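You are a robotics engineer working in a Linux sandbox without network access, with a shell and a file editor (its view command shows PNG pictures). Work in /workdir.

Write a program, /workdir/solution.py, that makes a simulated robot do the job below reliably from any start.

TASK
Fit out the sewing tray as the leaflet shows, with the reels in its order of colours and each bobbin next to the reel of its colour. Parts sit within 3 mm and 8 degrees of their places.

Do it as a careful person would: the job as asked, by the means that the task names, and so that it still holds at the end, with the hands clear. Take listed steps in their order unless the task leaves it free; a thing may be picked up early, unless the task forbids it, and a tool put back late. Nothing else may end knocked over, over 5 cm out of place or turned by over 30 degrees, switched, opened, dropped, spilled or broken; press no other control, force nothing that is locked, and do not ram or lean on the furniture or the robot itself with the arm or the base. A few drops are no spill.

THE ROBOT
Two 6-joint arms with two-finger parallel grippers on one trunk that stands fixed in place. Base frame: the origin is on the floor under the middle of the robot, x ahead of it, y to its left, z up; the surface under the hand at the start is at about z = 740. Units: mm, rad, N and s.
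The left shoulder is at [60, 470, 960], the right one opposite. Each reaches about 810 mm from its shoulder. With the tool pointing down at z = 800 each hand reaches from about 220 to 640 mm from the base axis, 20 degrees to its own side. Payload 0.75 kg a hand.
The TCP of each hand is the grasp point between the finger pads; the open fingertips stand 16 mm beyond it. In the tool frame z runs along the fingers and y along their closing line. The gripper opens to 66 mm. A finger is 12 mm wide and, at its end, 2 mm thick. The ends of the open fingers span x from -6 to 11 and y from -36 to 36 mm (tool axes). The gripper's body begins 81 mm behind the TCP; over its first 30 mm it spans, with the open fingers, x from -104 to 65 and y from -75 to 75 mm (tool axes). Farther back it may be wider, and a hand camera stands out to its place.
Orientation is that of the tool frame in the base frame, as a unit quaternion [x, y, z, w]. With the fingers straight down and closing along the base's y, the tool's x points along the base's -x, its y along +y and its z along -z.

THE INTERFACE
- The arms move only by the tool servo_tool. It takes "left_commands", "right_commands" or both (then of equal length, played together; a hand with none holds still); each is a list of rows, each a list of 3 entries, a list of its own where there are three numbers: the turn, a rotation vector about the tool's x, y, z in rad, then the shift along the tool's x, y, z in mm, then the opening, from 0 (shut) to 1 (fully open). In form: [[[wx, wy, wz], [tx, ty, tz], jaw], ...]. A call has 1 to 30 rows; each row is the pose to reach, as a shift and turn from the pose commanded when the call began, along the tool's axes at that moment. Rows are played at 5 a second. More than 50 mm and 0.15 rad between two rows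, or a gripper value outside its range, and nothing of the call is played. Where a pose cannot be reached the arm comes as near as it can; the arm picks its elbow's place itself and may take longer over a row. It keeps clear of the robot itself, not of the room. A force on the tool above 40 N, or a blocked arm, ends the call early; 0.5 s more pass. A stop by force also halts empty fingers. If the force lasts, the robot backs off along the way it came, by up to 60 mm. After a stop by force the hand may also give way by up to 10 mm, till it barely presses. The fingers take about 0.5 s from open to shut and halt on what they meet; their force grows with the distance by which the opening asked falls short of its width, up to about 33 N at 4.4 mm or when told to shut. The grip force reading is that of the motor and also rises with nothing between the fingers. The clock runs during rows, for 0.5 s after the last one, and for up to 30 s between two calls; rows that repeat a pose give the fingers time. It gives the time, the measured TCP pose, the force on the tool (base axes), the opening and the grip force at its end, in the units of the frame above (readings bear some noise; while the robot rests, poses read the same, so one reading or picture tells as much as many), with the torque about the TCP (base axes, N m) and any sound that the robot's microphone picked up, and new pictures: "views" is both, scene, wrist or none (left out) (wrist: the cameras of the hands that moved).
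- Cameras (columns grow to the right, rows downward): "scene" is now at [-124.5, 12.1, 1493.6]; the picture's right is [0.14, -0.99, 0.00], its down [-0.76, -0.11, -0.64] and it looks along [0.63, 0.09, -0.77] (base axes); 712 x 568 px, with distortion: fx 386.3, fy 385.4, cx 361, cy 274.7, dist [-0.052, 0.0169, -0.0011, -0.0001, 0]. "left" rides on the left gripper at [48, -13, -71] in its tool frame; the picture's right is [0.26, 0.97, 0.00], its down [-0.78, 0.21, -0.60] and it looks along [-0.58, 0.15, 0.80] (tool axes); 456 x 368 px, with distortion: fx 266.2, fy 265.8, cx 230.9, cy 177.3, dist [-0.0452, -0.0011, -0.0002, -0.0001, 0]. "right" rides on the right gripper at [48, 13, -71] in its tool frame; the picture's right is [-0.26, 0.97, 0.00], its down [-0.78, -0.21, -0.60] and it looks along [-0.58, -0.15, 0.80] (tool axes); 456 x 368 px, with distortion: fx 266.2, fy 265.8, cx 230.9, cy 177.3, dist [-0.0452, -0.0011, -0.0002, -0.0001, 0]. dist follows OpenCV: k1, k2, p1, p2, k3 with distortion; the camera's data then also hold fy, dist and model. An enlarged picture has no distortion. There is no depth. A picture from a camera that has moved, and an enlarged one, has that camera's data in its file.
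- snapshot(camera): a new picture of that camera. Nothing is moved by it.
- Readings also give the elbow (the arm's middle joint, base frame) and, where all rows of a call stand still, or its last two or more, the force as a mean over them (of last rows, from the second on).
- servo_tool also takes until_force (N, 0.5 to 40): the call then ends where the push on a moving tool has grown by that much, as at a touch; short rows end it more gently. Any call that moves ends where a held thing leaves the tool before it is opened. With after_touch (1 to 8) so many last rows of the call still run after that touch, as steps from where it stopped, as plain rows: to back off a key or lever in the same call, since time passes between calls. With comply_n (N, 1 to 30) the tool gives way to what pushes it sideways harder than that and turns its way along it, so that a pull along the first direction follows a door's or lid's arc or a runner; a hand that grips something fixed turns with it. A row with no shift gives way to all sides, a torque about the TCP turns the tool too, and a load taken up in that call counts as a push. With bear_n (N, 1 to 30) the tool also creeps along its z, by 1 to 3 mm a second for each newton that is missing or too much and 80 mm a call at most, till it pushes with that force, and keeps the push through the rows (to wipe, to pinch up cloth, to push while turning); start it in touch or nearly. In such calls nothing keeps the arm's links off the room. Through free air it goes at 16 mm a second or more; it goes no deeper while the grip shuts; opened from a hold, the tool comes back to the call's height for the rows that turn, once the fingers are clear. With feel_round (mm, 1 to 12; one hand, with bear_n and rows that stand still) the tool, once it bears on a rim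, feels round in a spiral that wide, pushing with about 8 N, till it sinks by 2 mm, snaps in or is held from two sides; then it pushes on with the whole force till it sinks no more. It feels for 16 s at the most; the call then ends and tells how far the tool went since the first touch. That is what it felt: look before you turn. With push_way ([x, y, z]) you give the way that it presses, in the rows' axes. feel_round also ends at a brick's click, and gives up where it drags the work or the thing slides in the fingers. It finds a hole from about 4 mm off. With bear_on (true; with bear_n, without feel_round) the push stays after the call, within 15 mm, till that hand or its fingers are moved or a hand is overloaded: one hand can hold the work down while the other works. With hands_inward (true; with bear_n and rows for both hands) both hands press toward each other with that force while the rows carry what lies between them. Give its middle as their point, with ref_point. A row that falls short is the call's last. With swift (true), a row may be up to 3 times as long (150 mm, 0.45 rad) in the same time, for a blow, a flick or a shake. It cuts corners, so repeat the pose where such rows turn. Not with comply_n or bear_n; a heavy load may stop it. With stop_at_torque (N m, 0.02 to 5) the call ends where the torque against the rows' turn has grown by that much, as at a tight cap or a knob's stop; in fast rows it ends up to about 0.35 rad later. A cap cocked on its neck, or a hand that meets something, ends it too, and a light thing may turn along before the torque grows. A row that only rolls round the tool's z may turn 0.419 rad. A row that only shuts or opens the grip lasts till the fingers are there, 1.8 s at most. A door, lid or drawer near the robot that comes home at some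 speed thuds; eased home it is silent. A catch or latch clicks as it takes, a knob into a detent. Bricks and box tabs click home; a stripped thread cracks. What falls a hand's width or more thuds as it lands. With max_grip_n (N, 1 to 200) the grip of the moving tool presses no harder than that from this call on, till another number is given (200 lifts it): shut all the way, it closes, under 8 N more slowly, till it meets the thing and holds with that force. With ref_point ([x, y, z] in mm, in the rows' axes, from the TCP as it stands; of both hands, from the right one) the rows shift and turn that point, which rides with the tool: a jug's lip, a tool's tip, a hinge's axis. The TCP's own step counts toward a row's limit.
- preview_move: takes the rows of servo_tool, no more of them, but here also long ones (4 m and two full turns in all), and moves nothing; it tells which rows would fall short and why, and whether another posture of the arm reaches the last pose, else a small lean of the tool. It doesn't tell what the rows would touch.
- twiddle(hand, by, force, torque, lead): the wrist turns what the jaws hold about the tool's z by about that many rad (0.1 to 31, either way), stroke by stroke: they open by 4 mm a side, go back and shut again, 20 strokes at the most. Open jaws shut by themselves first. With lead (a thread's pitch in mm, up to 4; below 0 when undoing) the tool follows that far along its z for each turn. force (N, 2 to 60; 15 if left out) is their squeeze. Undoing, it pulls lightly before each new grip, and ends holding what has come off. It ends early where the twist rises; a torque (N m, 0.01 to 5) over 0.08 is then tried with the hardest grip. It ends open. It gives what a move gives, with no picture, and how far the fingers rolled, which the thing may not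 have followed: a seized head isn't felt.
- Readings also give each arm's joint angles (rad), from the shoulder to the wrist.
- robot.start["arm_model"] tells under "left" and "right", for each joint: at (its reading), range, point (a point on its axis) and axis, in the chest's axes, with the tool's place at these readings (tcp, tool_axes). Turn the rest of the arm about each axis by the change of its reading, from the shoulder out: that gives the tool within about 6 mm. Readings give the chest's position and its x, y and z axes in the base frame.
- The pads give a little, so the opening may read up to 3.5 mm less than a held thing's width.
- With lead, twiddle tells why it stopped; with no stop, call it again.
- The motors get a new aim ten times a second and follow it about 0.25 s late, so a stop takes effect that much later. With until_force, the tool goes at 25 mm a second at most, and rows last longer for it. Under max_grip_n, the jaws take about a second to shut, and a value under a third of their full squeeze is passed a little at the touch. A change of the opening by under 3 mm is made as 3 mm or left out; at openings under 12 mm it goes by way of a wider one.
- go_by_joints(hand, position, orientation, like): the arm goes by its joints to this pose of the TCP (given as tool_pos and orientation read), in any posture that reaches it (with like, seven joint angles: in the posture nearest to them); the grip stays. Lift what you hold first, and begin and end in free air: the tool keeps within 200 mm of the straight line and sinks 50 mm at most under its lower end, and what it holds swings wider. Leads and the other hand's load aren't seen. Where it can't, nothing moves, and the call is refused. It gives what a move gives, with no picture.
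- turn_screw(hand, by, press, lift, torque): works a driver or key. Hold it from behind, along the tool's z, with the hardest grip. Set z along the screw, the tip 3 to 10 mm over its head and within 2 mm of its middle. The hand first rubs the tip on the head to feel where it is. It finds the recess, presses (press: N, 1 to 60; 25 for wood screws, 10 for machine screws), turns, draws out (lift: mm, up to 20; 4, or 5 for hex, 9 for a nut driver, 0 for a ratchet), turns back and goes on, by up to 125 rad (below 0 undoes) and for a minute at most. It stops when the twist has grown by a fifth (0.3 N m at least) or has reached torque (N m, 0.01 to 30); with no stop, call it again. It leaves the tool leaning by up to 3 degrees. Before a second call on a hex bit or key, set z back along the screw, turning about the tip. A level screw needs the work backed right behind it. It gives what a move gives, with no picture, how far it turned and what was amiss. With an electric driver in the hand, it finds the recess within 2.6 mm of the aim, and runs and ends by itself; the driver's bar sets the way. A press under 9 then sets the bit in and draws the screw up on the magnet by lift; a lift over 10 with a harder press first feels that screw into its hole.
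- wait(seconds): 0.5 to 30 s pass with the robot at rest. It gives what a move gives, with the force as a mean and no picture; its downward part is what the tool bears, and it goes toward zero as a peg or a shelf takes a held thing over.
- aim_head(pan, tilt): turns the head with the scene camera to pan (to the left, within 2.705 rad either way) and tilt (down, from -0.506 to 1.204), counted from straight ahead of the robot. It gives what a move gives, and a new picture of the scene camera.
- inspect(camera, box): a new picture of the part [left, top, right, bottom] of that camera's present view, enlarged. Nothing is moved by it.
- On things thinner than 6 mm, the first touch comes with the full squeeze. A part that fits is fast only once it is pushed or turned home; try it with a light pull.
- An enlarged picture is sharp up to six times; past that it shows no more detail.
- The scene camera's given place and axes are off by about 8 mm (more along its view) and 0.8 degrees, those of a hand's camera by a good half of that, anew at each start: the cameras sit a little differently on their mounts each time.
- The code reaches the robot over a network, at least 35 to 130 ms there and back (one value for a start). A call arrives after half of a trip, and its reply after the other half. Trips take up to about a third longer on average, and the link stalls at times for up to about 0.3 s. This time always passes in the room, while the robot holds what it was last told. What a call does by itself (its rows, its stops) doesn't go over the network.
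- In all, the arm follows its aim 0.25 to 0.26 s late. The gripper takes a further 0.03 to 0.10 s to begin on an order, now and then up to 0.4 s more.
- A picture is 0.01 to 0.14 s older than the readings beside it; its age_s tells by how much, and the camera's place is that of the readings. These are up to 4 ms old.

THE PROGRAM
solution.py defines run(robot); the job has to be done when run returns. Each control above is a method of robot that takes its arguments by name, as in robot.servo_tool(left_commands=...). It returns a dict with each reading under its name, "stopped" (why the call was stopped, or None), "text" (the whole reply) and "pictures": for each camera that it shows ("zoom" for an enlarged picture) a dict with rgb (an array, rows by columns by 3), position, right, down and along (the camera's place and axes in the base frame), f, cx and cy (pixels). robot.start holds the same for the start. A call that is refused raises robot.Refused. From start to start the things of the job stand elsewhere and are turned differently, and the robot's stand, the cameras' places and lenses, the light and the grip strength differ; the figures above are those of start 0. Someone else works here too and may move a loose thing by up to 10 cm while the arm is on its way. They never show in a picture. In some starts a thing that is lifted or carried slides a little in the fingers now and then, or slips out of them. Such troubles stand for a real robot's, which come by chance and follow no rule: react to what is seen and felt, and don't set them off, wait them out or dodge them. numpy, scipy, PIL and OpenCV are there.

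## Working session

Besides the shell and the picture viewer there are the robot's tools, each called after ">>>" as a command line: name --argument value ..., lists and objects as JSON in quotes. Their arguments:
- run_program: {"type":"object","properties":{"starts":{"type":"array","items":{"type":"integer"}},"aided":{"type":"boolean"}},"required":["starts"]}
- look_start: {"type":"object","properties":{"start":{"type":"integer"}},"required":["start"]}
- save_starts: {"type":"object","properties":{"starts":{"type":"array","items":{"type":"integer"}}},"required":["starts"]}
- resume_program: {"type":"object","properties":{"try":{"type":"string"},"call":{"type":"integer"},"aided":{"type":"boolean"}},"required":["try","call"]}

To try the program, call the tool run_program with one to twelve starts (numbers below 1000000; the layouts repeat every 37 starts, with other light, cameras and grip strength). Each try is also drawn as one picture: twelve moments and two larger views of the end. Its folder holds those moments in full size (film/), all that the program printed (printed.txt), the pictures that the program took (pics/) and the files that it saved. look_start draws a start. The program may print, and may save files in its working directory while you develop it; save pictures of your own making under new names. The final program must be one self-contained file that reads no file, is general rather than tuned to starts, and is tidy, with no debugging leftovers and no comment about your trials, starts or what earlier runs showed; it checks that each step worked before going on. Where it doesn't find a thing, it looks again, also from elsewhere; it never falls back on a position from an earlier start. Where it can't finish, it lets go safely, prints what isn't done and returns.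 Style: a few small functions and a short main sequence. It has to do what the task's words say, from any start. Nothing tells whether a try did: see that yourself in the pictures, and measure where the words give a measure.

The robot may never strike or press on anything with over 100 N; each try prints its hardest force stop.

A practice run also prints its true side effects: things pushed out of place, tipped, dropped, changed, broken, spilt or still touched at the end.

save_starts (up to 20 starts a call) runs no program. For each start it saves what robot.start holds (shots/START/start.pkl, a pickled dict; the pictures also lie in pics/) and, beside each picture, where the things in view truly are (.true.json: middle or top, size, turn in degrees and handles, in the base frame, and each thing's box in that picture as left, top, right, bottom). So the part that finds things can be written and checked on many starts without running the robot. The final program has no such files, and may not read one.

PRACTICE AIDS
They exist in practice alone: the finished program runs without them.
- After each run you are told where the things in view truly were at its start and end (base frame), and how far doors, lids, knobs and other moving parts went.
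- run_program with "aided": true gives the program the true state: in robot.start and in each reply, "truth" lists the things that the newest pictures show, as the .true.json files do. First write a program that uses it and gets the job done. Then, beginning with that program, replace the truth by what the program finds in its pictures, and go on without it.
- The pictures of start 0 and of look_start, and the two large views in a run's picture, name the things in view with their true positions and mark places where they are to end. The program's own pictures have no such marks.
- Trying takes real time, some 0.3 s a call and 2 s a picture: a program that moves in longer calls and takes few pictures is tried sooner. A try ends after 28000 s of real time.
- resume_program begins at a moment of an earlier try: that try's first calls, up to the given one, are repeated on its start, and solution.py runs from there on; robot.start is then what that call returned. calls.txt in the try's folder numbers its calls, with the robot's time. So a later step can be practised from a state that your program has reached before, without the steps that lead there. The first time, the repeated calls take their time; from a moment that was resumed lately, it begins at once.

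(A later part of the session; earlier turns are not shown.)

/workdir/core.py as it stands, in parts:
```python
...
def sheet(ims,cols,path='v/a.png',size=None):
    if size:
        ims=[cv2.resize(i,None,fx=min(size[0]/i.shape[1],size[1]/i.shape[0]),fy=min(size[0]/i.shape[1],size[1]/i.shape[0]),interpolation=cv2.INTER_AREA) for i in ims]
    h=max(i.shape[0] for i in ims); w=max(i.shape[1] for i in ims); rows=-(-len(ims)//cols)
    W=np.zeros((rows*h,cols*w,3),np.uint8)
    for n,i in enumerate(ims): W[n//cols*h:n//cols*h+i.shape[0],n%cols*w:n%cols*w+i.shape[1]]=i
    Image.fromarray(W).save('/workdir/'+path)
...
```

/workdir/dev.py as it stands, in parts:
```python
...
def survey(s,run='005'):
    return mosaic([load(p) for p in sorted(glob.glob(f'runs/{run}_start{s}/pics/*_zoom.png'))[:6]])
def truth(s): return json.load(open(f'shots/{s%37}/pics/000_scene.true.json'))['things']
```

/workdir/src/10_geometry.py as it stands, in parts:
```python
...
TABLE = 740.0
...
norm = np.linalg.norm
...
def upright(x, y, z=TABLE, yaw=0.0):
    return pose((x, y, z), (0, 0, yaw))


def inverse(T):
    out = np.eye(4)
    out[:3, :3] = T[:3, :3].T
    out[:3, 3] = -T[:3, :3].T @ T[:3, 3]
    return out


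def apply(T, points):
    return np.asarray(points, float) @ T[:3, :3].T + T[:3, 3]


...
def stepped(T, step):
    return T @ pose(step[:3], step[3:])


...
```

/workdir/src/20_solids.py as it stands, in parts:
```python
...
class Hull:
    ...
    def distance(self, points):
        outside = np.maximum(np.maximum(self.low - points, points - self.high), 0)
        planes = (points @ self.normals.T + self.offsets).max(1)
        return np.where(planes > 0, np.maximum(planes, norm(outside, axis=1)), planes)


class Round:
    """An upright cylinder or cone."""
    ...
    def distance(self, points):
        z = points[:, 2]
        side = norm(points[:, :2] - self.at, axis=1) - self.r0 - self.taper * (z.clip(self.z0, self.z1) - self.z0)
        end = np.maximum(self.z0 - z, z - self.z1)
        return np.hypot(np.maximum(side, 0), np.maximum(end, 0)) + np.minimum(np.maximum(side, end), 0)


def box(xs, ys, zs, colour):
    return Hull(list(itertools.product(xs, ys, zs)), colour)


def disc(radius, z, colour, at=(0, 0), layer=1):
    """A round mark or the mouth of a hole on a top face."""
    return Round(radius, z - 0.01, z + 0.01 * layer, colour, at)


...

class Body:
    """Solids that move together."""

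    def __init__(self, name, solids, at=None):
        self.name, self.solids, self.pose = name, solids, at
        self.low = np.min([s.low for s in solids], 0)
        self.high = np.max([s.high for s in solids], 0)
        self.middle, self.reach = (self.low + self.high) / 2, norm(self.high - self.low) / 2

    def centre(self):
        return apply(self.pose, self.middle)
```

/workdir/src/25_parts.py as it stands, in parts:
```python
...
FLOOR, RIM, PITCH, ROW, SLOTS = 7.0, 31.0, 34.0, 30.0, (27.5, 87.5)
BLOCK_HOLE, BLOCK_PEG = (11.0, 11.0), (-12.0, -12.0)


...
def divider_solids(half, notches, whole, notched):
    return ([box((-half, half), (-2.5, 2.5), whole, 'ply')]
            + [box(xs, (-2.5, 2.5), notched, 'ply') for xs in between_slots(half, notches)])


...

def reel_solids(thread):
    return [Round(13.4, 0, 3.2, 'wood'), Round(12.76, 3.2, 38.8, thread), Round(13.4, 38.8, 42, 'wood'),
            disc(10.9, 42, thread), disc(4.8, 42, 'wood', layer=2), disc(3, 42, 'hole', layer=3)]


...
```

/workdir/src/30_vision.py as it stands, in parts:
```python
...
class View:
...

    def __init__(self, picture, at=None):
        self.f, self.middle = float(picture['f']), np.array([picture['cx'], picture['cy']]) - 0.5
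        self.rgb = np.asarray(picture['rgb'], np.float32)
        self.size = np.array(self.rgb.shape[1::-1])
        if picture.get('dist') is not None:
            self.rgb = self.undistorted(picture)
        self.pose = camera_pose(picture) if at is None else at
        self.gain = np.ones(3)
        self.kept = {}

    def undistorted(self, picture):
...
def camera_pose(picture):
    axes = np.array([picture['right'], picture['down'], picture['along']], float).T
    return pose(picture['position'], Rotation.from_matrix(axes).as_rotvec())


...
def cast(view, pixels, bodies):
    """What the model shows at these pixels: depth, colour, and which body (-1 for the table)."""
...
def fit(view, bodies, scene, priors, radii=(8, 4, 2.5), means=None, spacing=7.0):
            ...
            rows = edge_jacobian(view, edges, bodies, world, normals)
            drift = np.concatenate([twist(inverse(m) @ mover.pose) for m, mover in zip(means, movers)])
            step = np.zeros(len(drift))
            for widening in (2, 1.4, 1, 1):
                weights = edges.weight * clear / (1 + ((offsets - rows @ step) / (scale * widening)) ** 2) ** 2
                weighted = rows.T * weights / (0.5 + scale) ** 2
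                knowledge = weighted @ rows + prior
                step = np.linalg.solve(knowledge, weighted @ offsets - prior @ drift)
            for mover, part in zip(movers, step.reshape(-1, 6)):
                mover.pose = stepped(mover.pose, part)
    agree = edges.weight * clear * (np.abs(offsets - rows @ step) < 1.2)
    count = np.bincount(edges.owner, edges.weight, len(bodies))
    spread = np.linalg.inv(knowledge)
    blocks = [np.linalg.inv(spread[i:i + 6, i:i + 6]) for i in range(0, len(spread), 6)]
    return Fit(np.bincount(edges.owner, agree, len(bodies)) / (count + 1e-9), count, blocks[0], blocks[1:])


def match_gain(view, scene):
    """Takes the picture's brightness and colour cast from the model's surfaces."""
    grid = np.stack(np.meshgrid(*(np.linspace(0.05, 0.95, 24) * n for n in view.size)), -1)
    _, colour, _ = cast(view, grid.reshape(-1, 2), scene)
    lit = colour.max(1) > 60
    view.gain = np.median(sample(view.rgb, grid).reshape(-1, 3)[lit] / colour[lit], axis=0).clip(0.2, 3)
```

```bash
cd /workdir && cat core.py dev.py build.sh exp/rig.py exp/e1.py && cat t13.py && ls . v runs | head -120
```

```text
import glob as _g
for _f in sorted(_g.glob('/workdir/src/[0-8]*.py')): exec(compile(open(_f).read(),_f,'exec'))
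from dev import *
import pickle,time
np.set_printoptions(precision=2,suppress=True,linewidth=200)
def overlay(view,bodies,scene,k=2,crop=None,edges=None):
    im=cv2.resize((view.rgb/view.gain.mean()*1.15).clip(0,255).astype(np.uint8),None,fx=k,fy=k,interpolation=cv2.INTER_CUBIC)
    e=visible_edges(view,bodies,scene,4); w,px,n=e.placed(view,bodies)
    if len(px):
        off,cl=edge_offsets(view,e,px,n,2.5)
        for p,o,c in zip(px,off,cl):
            cv2.circle(im,tuple(((p*k+(k-1)/2)*16).round().astype(int)),14,(0,255,0) if c>0.5 and abs(o)<1 else (255,0,255),-1,cv2.LINE_AA,4)
    if crop=='auto' and len(px):
        a=(px.min(0)*k-25).clip(0).astype(int); b=(px.max(0)*k+25).astype(int); im=im[a[1]:b[1],a[0]:b[0]]
    return im
def sheet(ims,cols,path='v/a.png',size=None):
    if size:
        ims=[cv2.resize(i,None,fx=min(size[0]/i.shape[1],size[1]/i.shape[0]),fy=min(size[0]/i.shape[1],size[1]/i.shape[0]),interpolation=cv2.INTER_AREA) for i in ims]
    h=max(i.shape[0] for i in ims); w=max(i.shape[1] for i in ims); rows=-(-len(ims)//cols)
    W=np.zeros((rows*h,cols*w,3),np.uint8)
    for n,i in enumerate(ims): W[n//cols*h:n//cols*h+i.shape[0],n%cols*w:n%cols*w+i.shape[1]]=i
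    Image.fromarray(W).save('/workdir/'+path)
def shift_camera(view,shift):
    view.pose=stepped(view.pose,np.r_[0,0,0,shift[1]/view.f,-shift[0]/view.f,0])
import json,glob,numpy as np,cv2
from PIL import Image
def load(path):
    d=json.load(open(path[:-4]+'.json')); d={k:(np.array(v) if isinstance(v,list) else v) for k,v in d.items()}
    d['rgb']=np.array(Image.open(path).convert('RGB')); return d
def mosaic(tiles,F=1400):
    W,H=2100,1110; cx,cy=1050,500
    out=np.zeros((H,W,3),np.uint8)
    for t in tiles:
        k=F/t['f']
        M=np.array([[k,0,cx-.5-k*(t["cx"]-.5)],[0,k,cy-.5-k*(t["cy"]-.5)]])
        w=cv2.warpAffine(t['rgb'],M,(W,H),flags=cv2.INTER_LINEAR,borderMode=cv2.BORDER_REPLICATE)
        m=cv2.warpAffine(np.ones(t['rgb'].shape[:2],np.uint8),M,(W,H),flags=cv2.INTER_NEAREST)>0
        out[m]=w[m]
    d=dict(tiles[0]); d.update(rgb=out,f=F,cx=cx,cy=cy); return d
def survey(s,run='005'):
    return mosaic([load(p) for p in sorted(glob.glob(f'runs/{run}_start{s}/pics/*_zoom.png'))[:6]])
def truth(s): return json.load(open(f'shots/{s%37}/pics/000_scene.true.json'))['things']
#!/bin/bash
# usage: build.sh [extra files appended after src/*.py]
cd /workdir
python3 - "$@" <<'PY'
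import glob,sys
parts=[open(f).read().strip('\n') for f in sorted(glob.glob('src/[0-9]*.py'))+sys.argv[1:]]
open('solution.py','w').write('\n\n\n'.join(parts)+'\n')
PY
python3 -c "import ast;ast.parse(open('/workdir/solution.py').read())" && wc -l solution.py
import pickle
def tool_at(side,p,tilt,roll,dyaw=0):
    az=np.arctan2(*(np.array(p)-shoulder(side))[1::-1])+dyaw
    return pose(p,(0,0,az))@pose(turn=(0,np.pi-tilt,0))@pose(turn=(0,0,roll))
class Rig:
    def __init__(s,robot,side):
        s.robot,s.side=robot,side; s.aim=read_pose(robot.start,side); s.u=joints_for(side,s.aim); s.log=[]; s.q=read_joints(robot.start,side)
    def play(s,us,tag,views='none'):
        for i in range(0,len(us),20):
            part=us[i:i+20]; P=[forward(s.side,u) for u in part]; tw=[twist(inverse(s.aim)@p) for p in P]
            r=s.robot.servo_tool(**{s.side+'_commands':[[list(t[3:]),list(t[:3]),1.0] for t in tw]},views=views if i+20>=len(us) else 'none')
            s.aim=P[-1]; s.u=part[-1]; s.rec(tag,r,np.array(part))
    def rec(s,tag,r,us):
        s.q=read_joints(r,s.side); s.log.append(dict(tag=tag,us=us,r=r,side=s.side))
        if r['stopped']: print('stopped',tag,r['stopped'])
    def go(s,q,tag,views='none',hold=2):
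        d=q-s.u; n=1
        while True:
            us=[s.u+d*(i+1)/n for i in range(n)]; P=[s.aim]+[forward(s.side,u) for u in us]
            tw=np.array([twist(inverse(a)@b) for a,b in zip(P,P[1:])])
            if norm(tw[:,:3],axis=1).max()<42 and norm(tw[:,3:],axis=1).max()<0.11: break
            n+=1
        s.play(us+[q]*hold,tag,views)
import pickle
def tool_at(side,p,tilt,roll,dyaw=0):
    az=np.arctan2(*(np.array(p)-shoulder(side))[1::-1])+dyaw
    return pose(p,(0,0,az))@pose(turn=(0,np.pi-tilt,0))@pose(turn=(0,0,roll))
class Rig:
    def __init__(s,robot,side):
        s.robot,s.side=robot,side; s.aim=read_pose(robot.start,side); s.u=joints_for(side,s.aim); s.log=[]; s.q=read_joints(robot.start,side)
    def play(s,us,tag,views='none'):
        for i in range(0,len(us),20):
            part=us[i:i+20]; P=[forward(s.side,u) for u in part]; tw=[twist(inverse(s.aim)@p) for p in P]
            r=s.robot.servo_tool(**{s.side+'_commands':[[list(t[3:]),list(t[:3]),1.0] for t in tw]},views=views if i+20>=len(us) else 'none')
            s.aim=P[-1]; s.u=part[-1]; s.rec(tag,r,np.array(part))
    def rec(s,tag,r,us):
        s.q=read_joints(r,s.side); s.log.append(dict(tag=tag,us=us,r=r,side=s.side))
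        if r['stopped']: print('stopped',tag,r['stopped'])
    def go(s,q,tag,views='none',hold=2):
        d=q-s.u; n=1
        while True:
            us=[s.u+d*(i+1)/n for i in range(n)]; P=[s.aim]+[forward(s.side,u) for u in us]
            tw=np.array([twist(inverse(a)@b) for a,b in zip(P,P[1:])])
            if norm(tw[:,:3],axis=1).max()<42 and norm(tw[:,3:],axis=1).max()<0.11: break
            n+=1
        s.play(us+[q]*hold,tag,views)
def run(robot):
    rng=np.random.default_rng(int(robot.start['right_tool_pos'][0]*10)); out=[]
    G={h:Rig(robot,h) for h in SIDE}
    for h,g in G.items(): g.go(joints_for(h,tool_at(h,[300,560*SIDE[h],1050],0,0)),'park')
    p=robot.aim_head(pan=0.0,tilt=0.8)['pictures']['scene']; w,hh=712*p['f']/1250,568*p['f']/1250; tiles=[]
    for dv in (-0.5,0.5):
        for du in (-1,0,1):
            u=p['cx']+du*(w-6); v=p['cy']+dv*(hh-6)+0.03*p['f']
            tiles.append(robot.inspect(camera='scene',box=[int(u-w/2),int(v-hh/2),int(u+w/2),int(v+hh/2)])['pictures']['zoom'])
    t=[t for t in robot.start['truth'] if t['name']=='sewing tray'][0]; C=np.array(t['centre'])
    for h,g in G.items():
        park=g.u.copy(); k=0
        while k<16:
            X=C+[rng.uniform(-170,30),rng.uniform(-150,150),0]; T=tool_at(h,X,rng.uniform(0,0.6),rng.choice([2.8,-2.8,rng.uniform(-2.8,2.8)]),rng.uniform(-.5,.5))
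            T[:3,3]=X-T[:3,:3]@np.array([-0.58,0.15*SIDE[h],0.8])*rng.uniform(110,170); q=joints_for(h,T)
            if joint_room(q)<0.03 or T[2,3]<850 or apply(T,[-104,0,-85])[2]<850 or T[0,3]>590: continue
            if min(min(apply(forward(h,g.u+(q-g.u)*a),[[0,0,0],[-104,0,-85]])[:,2]) for a in np.linspace(0,1,12))<835: continue
            g.go(q,'view','wrist',3); k+=1
        T=tool_at(h,C+[-50,50*SIDE[h],95],0.45,2.7); q=joints_for(h,T)
        if joint_room(q)>0:
            g.go(joints_for(h,raised(T,50)),'up'); g.go(q,'base','wrist')
            r=robot.go_by_joints(hand=h,position=list(T[:3,3]+[0,0,10]),orientation=list(Rotation.from_matrix(T[:3,:3]).as_quat()))
            g.aim=raised(T,10); g.u=joints_for(h,g.aim); g.rec('joints',r,np.array([g.u]))
            q0=g.q.copy(); centre=np.array([0,-12,0,-10,-6,0])*1e-3; band=np.array([4,19,10,8,5,5])*1e-3
            for k in range(36):
                u=0.7*g.q+0.3*q0+centre+band*rng.uniform(-1.5,1.5,6)
                g.play([u]*rng.choice([1,1,3,8]),'step','wrist' if k%2 else 'none')
            g.go(joints_for(h,raised(T,90)),'up')
        g.go(park,'park'); out+=g.log
    pickle.dump(dict(log=out,tiles=tiles,truth=robot.start['truth']),open('log.pkl','wb'))
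from core import *
S=other_solids()
def mount(side):
    ds=[pickle.load(open(f'/workdir/shots/{s}/start.pkl','rb')) for s in range(12)]
    Ms=[inverse(read_pose(d,side))@camera_pose(d['pictures'][side]) for d in ds]
    return stepped(Ms[0],np.mean([twist(inverse(Ms[0])@m) for m in Ms],0))
M={h:mount(h) for h in SIDE}; print({h:twist(m).round(4).tolist() for h,m in M.items()})
def fingers(w):
    return [Hull([(x,k*(w/2+y),z) for z,xs,ys in sec for x in xs for y in ys],'finger') for k in(-1,1) for sec in (((16.7,(-2.1,7.8),(0,1.7)),(-30,(-18.5,17.3),(4.4,21.8))),((-30,(-18.5,17.3),(4.4,21.8)),(-45,(-22,25),(4,24)),(-81,(-25,25),(4,28))))]
out={}; ims=[]
for s in (0,3):
    D=pickle.load(open(f'runs/008_start{s}/log.pkl','rb')); T=D['truth']
    def tp(t,z): return upright(*t['centre'][:2],740+z,np.radians(t['yaw']))
    tray=Body('tray',S['tray'],tp(T[0],0)); others=[Body('l',S['long divider'],tp(T[1],5))]
    for h in SIDE:
        err=np.eye(4); res=[]
        for e in D['log']:
            if e['side']!=h or h not in e['r'].get('pictures',{}): continue
            R=read_pose(e['r'],h); v=View(e['r']['pictures'][h],err@R@M[h]); f=Body('f',fingers(66),v.pose@inverse(M[h])); sc=[tray,f]+others
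            best=None
            for tries in range(2):
                v.pose=(err if tries==0 else np.eye(4))@R@M[h]; f.pose=v.pose@inverse(M[h]); match_gain(v,sc); m=v.pose.copy()
                if e['tag']!='step': search(v,[tray],sc,45,[np.r_[0,0,z,0,0,a] for z in(-8,0,8) for a in(-.07,-.035,0,.035,.07)])
                for rad in ((12,8),(5,3),(2.5,2)):
                    f.pose=v.pose@inverse(M[h]); r=fit(v,[tray],sc,[stiffness(10,0.06),FAST],rad,means=[m,tray.pose.copy()])
                if best is None or r.support[0]>best[0].support[0]: best=(r,v.pose.copy())
                if r.support[0]>0.75: break
            r,v.pose=best
            if r.support[0]>0.6: err=v.pose@inverse(R@M[h])
            res.append(dict(tag=e['tag'],q=read_joints(e['r'],h),u=e['us'][-1],read=R,cam=v.pose.copy(),info=r.camera,sup=r.support[0],n=r.count[0]))
            if len(ims)<4 and e['tag']!='step' and len(res)%8==1: ims.append(overlay(v,[tray],sc,2))
        out[s,h]=res; print(s,h,np.round([x['sup'] for x in res],2))
pickle.dump((M,out),open('v/e1.pkl','wb')); sheet(ims,2,size=(700,560))
.:
build.sh
core.py
dev.py
devshapes.py
exp
explib.py
pics
runs
shapefit.py
shots
solution.py
src
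start0
t1.py
t10.py
t11.py
t12.py
t13.py
t14.py
t15.py
t16.py
t17.py
t18.py
t19.py
t2.py
t20.py
t3.py
t4.py
t5.py
t6.py
t7.py
t8.py
t9.py
v

runs:
002_start1
004_start0
005_start0
005_start1
005_start10
005_start11
005_start2
005_start3
005_start4
005_start5
005_start6
005_start7
005_start8
005_start9
006_start0
007_start0
008_start0
008_start17
008_start21
008_start3
009_start0
010_start0

v:
a.png
b.png
e1.pkl
found.pkl
m0.png
m1.png
m2.png
s0.png
s1.png
s10.png
s11.png
s2.png
s3.png
s4.png
s5.png
s6.png
s7.png
s8.png
s9.png
trayfit.pkl
```

View /workdir/start0/pics/000_scene.png

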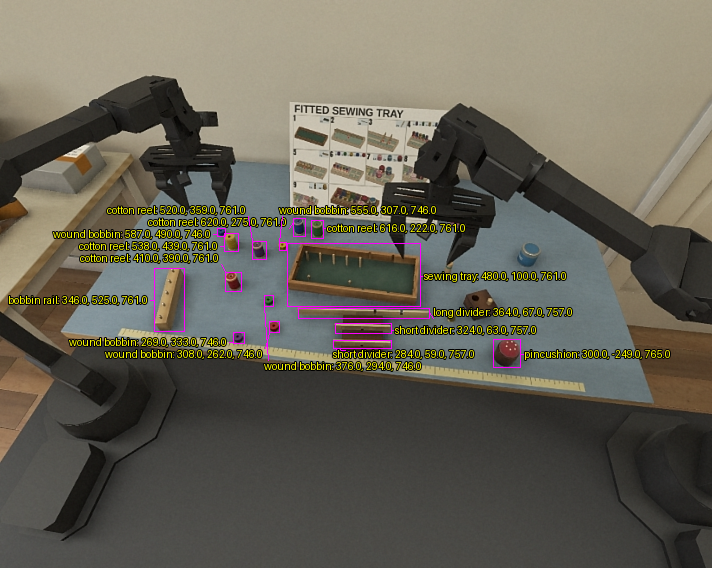

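```bash
cd /workdir && cat t8.py t20.py && cat > t21.py <<'E'
from core import *
for s in range(37):
    T=truth(s)
    print(s,' | '.join('%s %d %d %d'%(t['name'][:2]+t['name'].split()[-1][:3],t['centre'][0],t['centre'][1],t['yaw']) for t in T if 'divider' in t['name'] or 'tray' in t['name'] or 'rail' in t['name']))
E
python3 t21.py
```

```text
from core import *
import core,sys
from multiprocessing import Pool
S=other_solids()
def yaws(n,span=np.pi,z=0): return [upright(0,0,z,a) for a in np.arange(n)*span/n]
_,cams=pickle.load(open('v/trayfit.pkl','rb')); cams=[c[0] for c in cams[27:]]
def one(s):
    v=View(survey(s),cams[s].copy()); F=Finder(v); T=truth(s)
    for l in F.levels.values(): l.gain=v.gain
    def tp(t,z): return upright(*t['centre'][:2],740+z,np.radians(t['yaw']))
    for name,so,at in [('tray',S['tray'],tp(T[0],0)),('long divider',S['long divider'],tp(T[1],5)),('short divider',S['short divider'],tp(T[2],5)),('short divider',S['short divider'],tp(T[3],5)),('rack',S['rack'],tp(T[3],0)),('rail',S['rail'],tp(T[4],0))]:
        b=Body(name,so); b.pose=F.settle(b,at)[1]; F.accept(b)
    todo=[(k,S[k],yaws(1),(0,)) for k in('pincushion','ribbon','canister')]+[('block',S['block'],yaws(4,np.pi/2),np.arange(4)*np.pi/2)]
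    todo+=[(c+' reel',reel_solids(c),yaws(1),(0,)) for c in THREADS]+[('needle case',S['needle case'],yaws(1),(0,))]+[(c+' bobbin',bobbin_solids(c),yaws(1),(0,)) for c in THREADS]+[('thimble',S['thimble'],yaws(1),(0,))]
    o=[]
    for name,so,rests,turns in todo:
        b=Body(name,so); G=F.guesses(b,rests,5); R=[F.settle(b,g,turns) for _,g in G]
        if R: m,b.pose=max(R,key=lambda r:r[0]); o.append(f'{m:.2f}'); F.accept(b)
        else: o.append('--'+name)
    print(s,' '.join(o),v.gain,flush=True)
    return [(b.name,b.pose) for b in F.known],v.gain
if __name__=='__main__':
    with Pool(2) as p: R=p.map(one,range(12))
    pickle.dump(R,open('v/found.pkl','wb'))
from core import *
from scipy.optimize import least_squares
_,cams=pickle.load(open('v/trayfit.pkl','rb')); cams=[c[0] for c in cams[27:]]
R=pickle.load(open('v/found.pkl','rb')); ims=[]
for s in range(12):
    v=View(survey(s),cams[s]); g=R[s][1]; im=cv2.GaussianBlur(v.rgb/g,(0,0),1).astype(np.float32); t=tones(im)
    d=norm(t-tones(COLOURS['paper']),axis=2); m=((im.min(2)>0.86*np.percentile(im.min(2)[:450],97))&(d<0.3)).astype(np.uint8); m[560:]=0
    m=cv2.morphologyEx(m,cv2.MORPH_CLOSE,np.ones((5,5))); cs,_=cv2.findContours(m,cv2.RETR_EXTERNAL,cv2.CHAIN_APPROX_NONE); c=max(cs,key=cv2.contourArea)
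    q=cv2.approxPolyDP(cv2.convexHull(c),25,True)[:,0].astype(float)
    if len(q)!=4: print(s,'no'); continue
    q=q[np.argsort(q[:,1])]; top=q[:2][np.argsort(q[:2,0])]; bot=q[2:][np.argsort(q[2:,0])]; px=np.r_[bot,top]
    def f(p):
        T=upright(p[0],p[1],741,p[2])@pose(turn=(0,p[3],0)); return (v.project(apply(T,[(0,p[4]/2,0),(0,-p[4]/2,0),(0,p[4]/2,p[5]),(0,-p[4]/2,p[5])]))-px).ravel()
    r=least_squares(f,[720,100,0,0.3,330,240]); print(s,r.x,np.abs(r.fun).max().round(1),truth(s)[0]['centre'][:2],truth(s)[0]['yaw'])
    if s in(0,4):
        p=r.x; T=upright(p[0],p[1],741,p[2])@pose(turn=(0,p[3],0)); G=np.stack(np.meshgrid(np.arange(210,-210,-.5),np.arange(300,-10,-.5)),-1)
        ims.append(sample(im,v.project(apply(T,np.concatenate([0*G[...,:1],G],-1)))).clip(0,255).astype(np.uint8))
sheet(ims,2)
0 setra 480 100 -91 | lodiv 364 67 -84 | shdiv 284 59 -84 | shdiv 324 63 -84 | borai 346 525 -167
1 setra 485 -60 -94 | lodiv 365 69 -97 | shdiv 285 79 -97 | shdiv 325 74 -97 | borai 451 510 21
2 setra 556 -110 -86 | lodiv 382 -166 -77 | shdiv 304 -184 -77 | shdiv 343 -175 -77 | borai 322 148 -100
3 setra 600 -62 -86 | lodiv 444 15 -80 | shdiv 365 1 -80 | shdiv 405 8 -80 | borai 347 175 -115
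4 setra 549 20 -94 | lodiv 367 110 -88 | shdiv 287 107 -88 | shdiv 327 109 -88 | borai 320 325 -96
5 setra 544 -21 -69 | lodiv 381 3 -86 | shdiv 302 -3 -86 | shdiv 341 0 -86 | borai 282 170 85
6 setra 589 -51 -95 | lodiv 398 -104 -82 | shdiv 319 -115 -82 | shdiv 358 -109 -82 | borai 331 155 64
7 setra 556 46 -85 | lodiv 399 36 -97 | shdiv 319 46 -97 | shdiv 359 41 -97 | borai 351 280 112
8 setra 543 -109 -83 | lodiv 406 -188 -95 | shdiv 327 -181 -95 | shdiv 366 -184 -95 | borai 322 22 -89
9 setra 534 -119 -72 | lodiv 359 -107 -75 | shdiv 282 -127 -75 | shdiv 321 -117 -75 | borai 301 269 -98
10 setra 527 -26 -93 | lodiv 373 81 -88 | shdiv 293 78 -88 | shdiv 333 79 -88 | borai 332 417 -78
11 setra 530 -68 108 | lodiv 384 30 -85 | shdiv 304 22 -85 | shdiv 344 26 -85 | borai 482 387 177
12 setra 567 -158 -87 | lodiv 418 -99 -109 | shdiv 342 -72 -109 | shdiv 380 -85 -109 | borai 465 367 15
13 setra 563 37 -90 | lodiv 430 50 -90 | shdiv 350 50 -90 | shdiv 390 50 -90 | borai 371 300 -87
14 setra 517 -110 107 | lodiv 376 -132 -90 | shdiv 296 -132 -90 | shdiv 336 -132 -90 | borai 342 110 -10
15 setra 515 50 -90 | lodiv 351 12 -83 | shdiv 272 3 -83 | shdiv 312 7 -83 | borai 304 408 84
16 setra 575 -149 -109 | lodiv 405 -79 -89 | shdiv 325 -80 -89 | shdiv 365 -79 -89 | borai 333 88 65
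17 setra 560 87 -100 | lodiv 400 96 -104 | shdiv 322 116 -104 | shdiv 361 106 -104 | borai 379 480 -73
18 setra 526 -19 -91 | lodiv 364 -66 -84 | shdiv 284 -74 -84 | shdiv 324 -70 -84 | borai 304 191 -95
19 setra 527 18 -90 | lodiv 374 -34 -110 | shdiv 299 -6 -110 | shdiv 336 -20 -110 | borai 329 203 -116
20 setra 491 24 -89 | lodiv 388 43 -90 | shdiv 308 42 -90 | shdiv 348 42 -90 | borai 320 358 -106
21 setra 599 -44 -76 | lodiv 425 -61 -79 | shdiv 346 -76 -79 | shdiv 386 -68 -79 | borai 328 279 -95
22 setra 527 -80 -91 | lodiv 418 -9 -87 | shdiv 338 -12 -87 | shdiv 378 -11 -87 | borai 342 188 82
23 setra 570 -115 -84 | lodiv 438 -120 -80 | shdiv 359 -134 -80 | shdiv 399 -127 -80 | borai 347 121 -124
24 setra 558 8 -91 | lodiv 408 -91 -91 | shdiv 328 -89 -91 | shdiv 368 -90 -91 | borai 283 228 -93
25 setra 523 95 -86 | lodiv 380 174 -89 | shdiv 300 173 -89 | shdiv 340 174 -89 | borai 311 375 104
26 setra 558 -34 -91 | lodiv 404 3 -98 | shdiv 325 14 -98 | shdiv 364 8 -98 | borai 332 269 -94
27 setra 509 -22 103 | lodiv 376 -13 -92 | shdiv 296 -11 -92 | shdiv 336 -12 -92 | borai 372 330 166
28 setra 566 -5 -96 | lodiv 439 -8 -96 | shdiv 359 0 -96 | shdiv 399 -4 -96 | borai 375 368 -92
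29 setra 508 -2 -85 | lodiv 397 64 -87 | shdiv 317 61 -87 | shdiv 357 62 -87 | borai 311 306 -105
30 setra 488 -113 -86 | lodiv 359 -117 -97 | shdiv 280 -107 -97 | shdiv 319 -112 -97 | borai 554 371 -161
31 setra 515 -100 -90 | lodiv 372 -45 -94 | shdiv 292 -40 -94 | shdiv 332 -43 -94 | borai 472 380 -38
32 setra 510 -23 -92 | lodiv 377 39 -104 | shdiv 299 59 -104 | shdiv 338 49 -104 | borai 327 314 76
33 setra 522 112 -91 | lodiv 394 106 -85 | shdiv 314 99 -85 | shdiv 354 103 -85 | borai 245 270 90
34 setra 538 34 -92 | lodiv 373 4 -87 | shdiv 293 1 -87 | shdiv 333 3 -87 | borai 324 173 92
35 setra 532 -25 -91 | lodiv 385 -20 -89 | shdiv 305 -22 -89 | shdiv 345 -21 -89 | borai 343 231 82
36 setra 539 -138 72 | lodiv 389 -67 -87 | shdiv 309 -71 -87 | shdiv 349 -69 -87 | borai 307 95 92
```

View /workdir/v/s0.png

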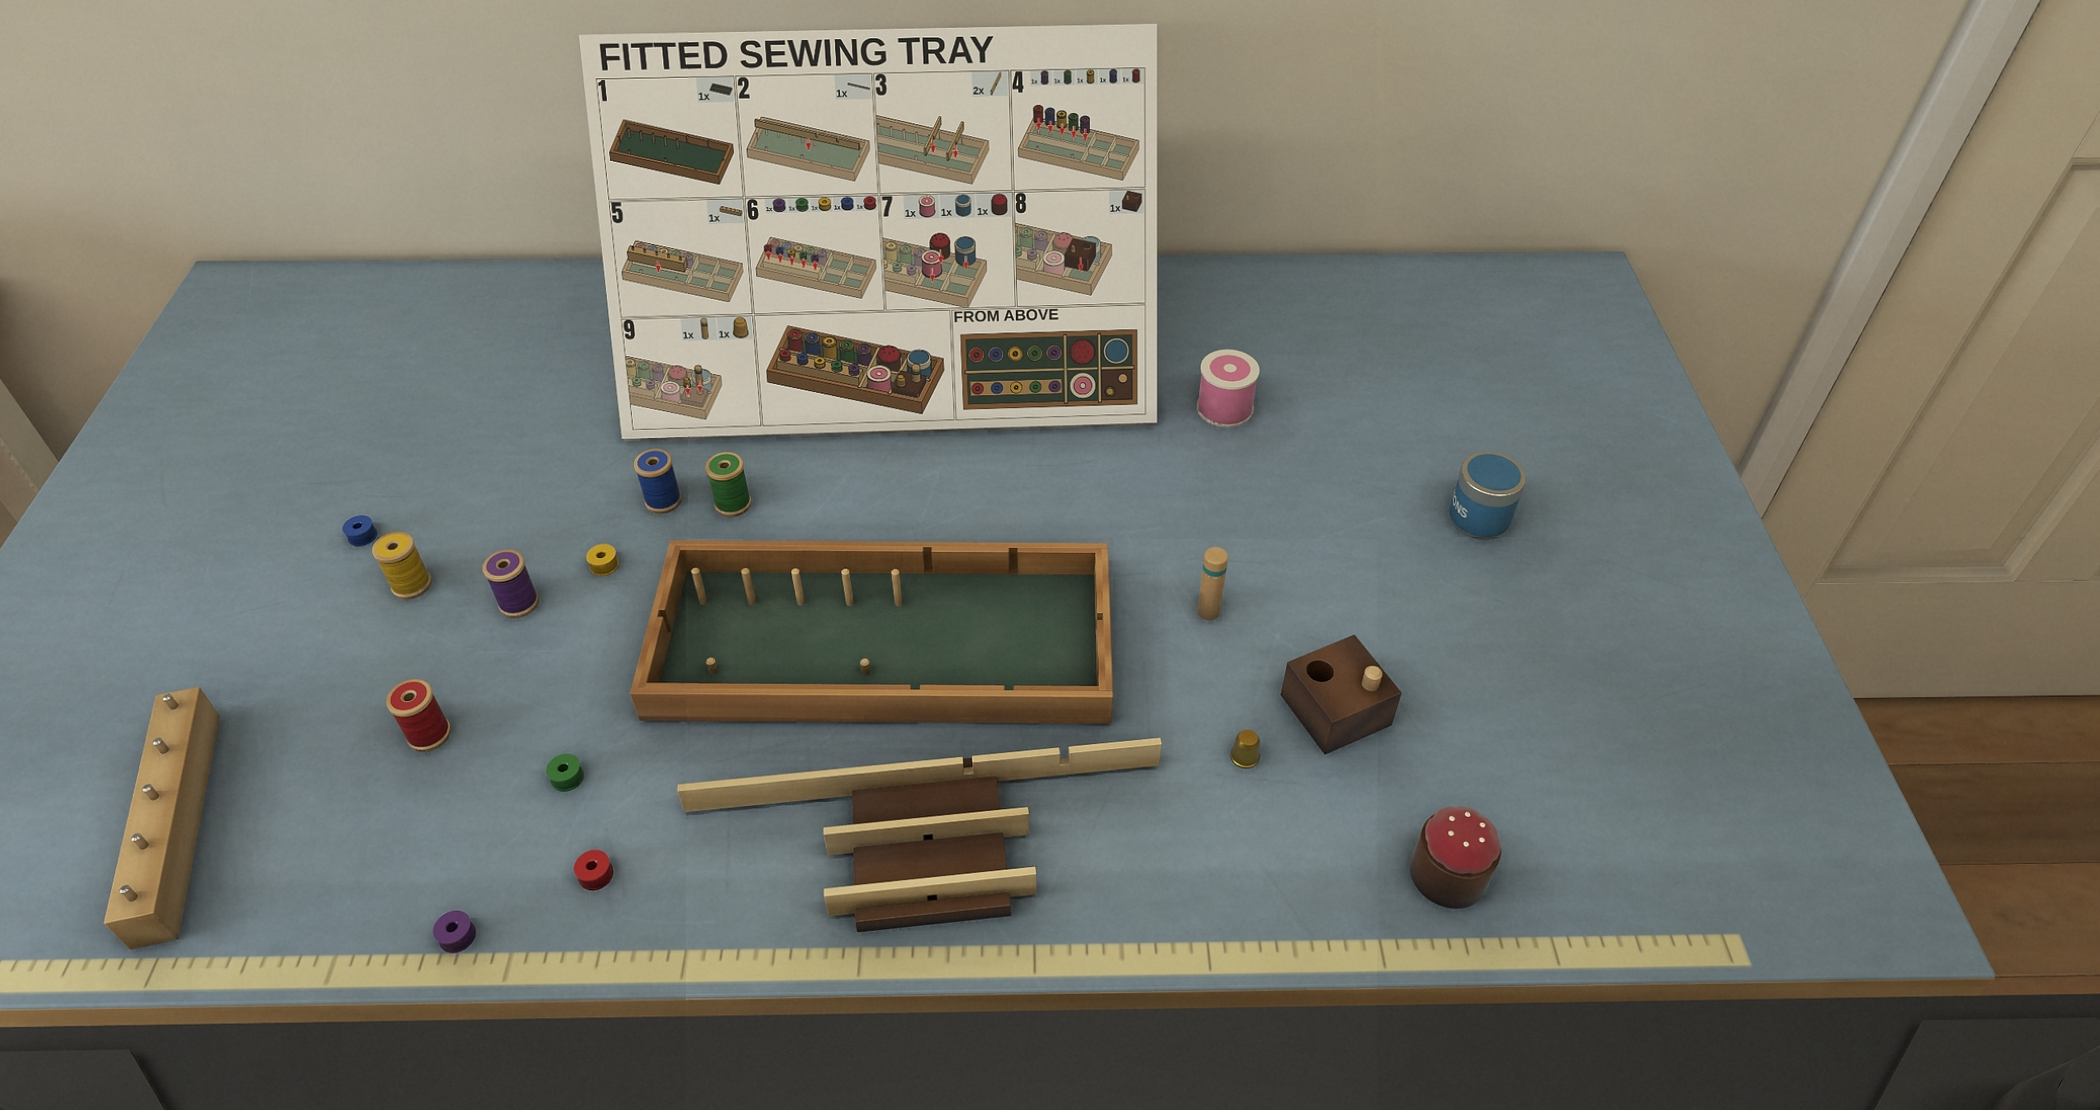

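```bash
cd /workdir && python3 - <<'E'
import re
p='src/20_solids.py'; s=open(p).read()
s=s[:s.index('class Body:')]+'''class Body:
    """Solids that move together. A body that rides on a carrier moves with that."""

    def __init__(self, name, solids, at=None):
        self.name, self.solids, self.carrier, self.local = name, solids, None, at
        self.low = np.min([s.low for s in solids], 0)
        self.high = np.max([s.high for s in solids], 0)
        self.middle, self.reach = (self.low + self.high) / 2, norm(self.high - self.low) / 2

    @property
    def pose(self):
        return self.carrier.pose @ self.local if self.carrier else self.local

    @pose.setter
    def pose(self, at):
        self.local = inverse(self.carrier.pose) @ at if self.carrier else at

    def ride(self, carrier):
        at, self.carrier = self.pose, carrier
        self.pose = at

    def rides_on(self, other):
        return self.carrier is other or isinstance(self.carrier, Body) and self.carrier.rides_on(other)

    def centre(self):
        return apply(self.pose, self.middle)

    def corners(self):
        return apply(self.pose, list(itertools.product(*zip(self.low, self.high))))


def clearance(points, bodies, far=20):
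    """How far each point is from the table and the bodies, exact up to the given distance."""
    flat = points.reshape(-1, 3)
    gaps = np.minimum(flat[:, 2] - TABLE, far)
    for body in bodies:
        corners = body.corners()
        near = np.flatnonzero(flat[:, 2] < corners[:, 2].max() + far)
        near = near[((flat[near] > corners.min(0) - far) & (flat[near] < corners.max(0) + far)).all(1)]
        local = apply(inverse(body.pose), flat[near])
        for solid in body.solids if len(near) else ():
            gaps[near] = np.minimum(gaps[near], solid.distance(local))
    return gaps.reshape(points.shape[:-1])
'''
open(p,'w').write(s)

p='src/25_parts.py'; s=open(p).read()
s=s[:s.index('def reel_solids')]+'''def leaflet_solids():
    """The board stands in the y-z plane, with its print toward -x; of that, the tray as seen from above."""
    return [box((0, 3), (-210, 210), (0, 300), 'paper'), box((-0.02, 0), (-196, -58.5), (14, 74), 'tray'),
            box((-0.04, 0), (-192, -62.5), (18, 70), 'felt')]


class Part(Body):
    """A thing with a seat on a base.

    width is what the fingers span, level how high their tips are, and offsets where along x they may hold.
    entry is the height over its seat at which it first meets something, play its freedom there.
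    sides is the number of turns about z that leave it alike.
    """

    def __init__(self, name, solids, base, seat, width, level, entry, play=0.5, sides=ROUND, offsets=(0,)):
        super().__init__(name, solids)
        self.base, self.seat, self.width, self.level = base, seat, width, level
        self.entry, self.play, self.sides, self.offsets = entry, play, sides, offsets

    def twins(self, at):
        """The poses that look the same as this one."""
        return at @ np.array([pose(turn=(0, 0, 2 * np.pi * i / self.sides)) for i in range(self.sides)])

    def goal(self):
        return self.base.pose @ self.seat


def make_dividers(tray):
    long = Part('long divider', divider_solids(148.5, SLOTS, (0, 11.5), (11.5, 24)), tray, upright(0, 0, FLOOR),
                width=5, level=11, entry=24, sides=1, offsets=(0, -25, -50, 50, -75, 70))
    return [long] + [Part('short divider', divider_solids(61, [0], (12.5, 24), (0, 12.5)), tray,
                          upright(x, 0, FLOOR, np.pi / 2), width=5, level=12, entry=24, sides=2,
                          offsets=(-19, 19, -32, 32)) for x in SLOTS]


def make_reel(thread, tray, place):
    solids = [Round(13.4, 0, 3.2, 'wood'), Round(12.76, 3.2, 38.8, thread), Round(13.4, 38.8, 42, 'wood'),
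              disc(10.9, 42, thread), disc(4.8, 42, 'wood', layer=2), disc(3, 42, 'hole', layer=3)]
    return Part(thread + ' reel', solids, tray, upright(PITCH * place - 128, ROW, FLOOR), width=26.8, level=28, entry=35)


def make_rail(tray):
    solids = [box((-81, 81), (-13, 13), (0, 33), 'wood')] + [Round(2.3, 33, 43, 'steel', (PITCH * i, 0)) for i in range(-2, 3)]
    return Part('rail', solids, tray, upright(-60, -ROW, FLOOR), width=26, level=20, entry=11.4, sides=2, offsets=(0, -17, 17))


def make_bobbin(thread, tray, place):
    return Part(thread + ' bobbin', [Round(10.1, 0, 12, thread), disc(3, 12, 'hole')], tray,
                upright(PITCH * place - 128, -ROW, FLOOR + 33), width=20.2, level=3, entry=10)


def make_tubs(tray):
    """The three round things that stand loose in cells."""
    ribbon = [Round(23, 0, 2, 'white'), Round(21.4, 2, 40.5, 'pink'), Round(23, 40.5, 42.5, 'white'),
              disc(15.9, 42.5, 'pink'), disc(5, 42.5, 'white', layer=2)]
    canister = [Round(22.7, 0, 3.8, 'steel'), Round(22.7, 3.8, 35.8, 'teal'), Round(22.7, 35.8, 48.5, 'steel'),
                disc(19, 48.5, 'teal')]
    pincushion = [Round(22.7, 0, 36, 'walnut'), Round(21.5, 36, 42, 'plush', top_radius=20.5),
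                  Round(20.5, 42, 48, 'plush', top_radius=14), Round(14, 48, 51, 'plush', top_radius=4)]
    return [Part('pincushion', pincushion, tray, upright(57.5, ROW, FLOOR), width=45.4, level=27, entry=24, play=4),
            Part('canister', canister, tray, upright(117.5, ROW, FLOOR), width=45.4, level=33, entry=24, play=4),
            Part('ribbon', ribbon, tray, upright(57.5, -ROW, FLOOR), width=46, level=29, entry=24, play=4)]


def make_stand(tray):
    """The block and the two things that it holds."""
    solids = [box((-26.3, 26.3), (-26.3, 26.3), (0, 35.6), 'walnut'), disc(8.6, 35.6, 'hole', BLOCK_HOLE),
              Round(5.4, 35.6, 47.7, 'wood', BLOCK_PEG)]
    block = Part('block', solids, tray, upright(117.5, -ROW, FLOOR), width=52.6, level=26.5, entry=24, play=1.2, sides=1)
    thimble = [Round(9.5, 0, 1.7, 'brass'), Round(8.6, 1.7, 19, 'brass', top_radius=7.1),
               Round(7.1, 19, 21, 'brass', top_radius=6)]
    case = [Round(7.9, 0, 46, 'wood'), Round(7.9, 46, 51, 'teal'), Round(7.9, 51, 58.6, 'wood')]
    return [block, Part('thimble', thimble, block, upright(*BLOCK_PEG, 35.6), width=16.4, level=6, entry=12),
            Part('needle case', case, block, upright(*BLOCK_HOLE, 15.6), width=15.8, level=44, entry=20)]
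'''
s=s.replace("BLOCK_HOLE, BLOCK_PEG = (11.0, 11.0), (-12.0, -12.0)","BLOCK_HOLE, BLOCK_PEG = (11.0, 11.0), (-12.0, -12.0)\nROUND = 24")
open(p,'w').write(s)

p='src/30_vision.py'; s=open(p).read()
s=s.replace('''    def __init__(self, picture, at=None):
        self.f, self.middle =''','''    def __init__(self, picture, at=None):
        self.pose = camera_pose(picture) if at is None else at
        self.show(picture)

    def show(self, picture):
        self.f, self.middle =''').replace('''        self.pose = camera_pose(picture) if at is None else at
        self.gain = np.ones(3)
        self.kept = {}
''','''        self.gain, self.kept = np.ones(3), {}
''')
s=s.replace('''            for mover, part in zip(movers, step.reshape(-1, 6)):
                mover.pose = stepped(mover.pose, part)
''','''            for mover, at in zip(movers, [stepped(m.pose, s) for m, s in zip(movers, step.reshape(-1, 6))]):
                mover.pose = at
''')
s=s.replace('''    _, colour, _ = cast(view, grid.reshape(-1, 2), scene)
    lit = colour.max(1) > 60
''','''    depth, colour, _ = cast(view, grid.reshape(-1, 2), scene)
    lit = (colour.max(1) > 60) & (depth < np.percentile(depth, 75))
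''')
open(p,'w').write(s)
E
cat t3.py | head -50; python3 - <<'E'
import sys; sys.path.insert(0,'/workdir')
import os; os.chdir('/workdir')
from core import *
ims=[survey(s)['rgb'] for s in (1,2,5,7,9,11)]
sheet(ims,2,size=(950,502))
E
```

```text
from shapefit import *
p=dict(zt=15.6,xa=-1.7,xb=8.2,t0=1.3,xA=-11,xB=18.4,T=17.6,g0=0,G=2)
items=[]
for s in range(0,37):
    d=pickle.load(open(f'shots/{s}/start.pkl','rb'))
    for h in SIDE:
        T=read_pose(d,h); v=View(d['pictures'][h],T@mount(h)); b=Body('f',fingers(p,66),T); ro=Body('r',roots(66),T)
        v.gain=np.ones(3)*np.median(v.rgb)/100
        m=v.pose.copy(); sc=search(v,[b],[b,ro],28,[np.r_[0,0,z,0,0,0] for z in range(-9,10,3)],slide=True)
        it=dict(view=v,body=b,prior=stiffness(3,0.006),mean=m,arg=(66,),s=s,h=h,others=[ro])
        fit(v,[b],[b,ro],[it['prior'],FAST],(8,4),means=[m,T]); items.append(it)
L=pickle.load(open('runs/006_start0/log.pkl','rb'))
p=shapefit(fingers,p,['zt','xa','xb','t0','xA','xB','T','G'],items,sig=4)
for i,w in((105,40),(106,20),(107,0.01))*4:
    i0=items[0]; items.append(dict(i0,h='',view=View(L[i]['r']['pictures']['left'],i0['view'].pose),body=Body('f',fingers(p,w),i0['body'].pose),others=[Body('r',roots(w),i0['body'].pose)],arg=(w,),mean=i0['view'].pose,prior=stiffness(0.2,0.002)))
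p=shapefit(fingers,p,['zt','xa','xb','t0','xA','xB','T','G'],items,sig=4)
for h in SIDE:
    E=np.array([twist(inverse(it['mean'])@it['view'].pose)*[1,1,1,57,57,57] for it in items if it['h']==h]); print(h,E.mean(0),E.std(0),np.abs(E).max(0))
L=pickle.load(open('runs/006_start0/log.pkl','rb')); ims=[]
for i,w in((105,40),(106,20)):
    v=View(L[i]['r']['pictures']['left'],items[0]['view'].pose); T=items[0]['body'].pose; b=Body('f',fingers(p,w)+roots(w),T); ims.append(overlay(v,[b],[b],2)[160:])
sheet([overlay(it['view'],[it['body']],[it['body']]+it['others'],2)[160:] for it in items[3:5]]+ims,2,size=(640,400))
```

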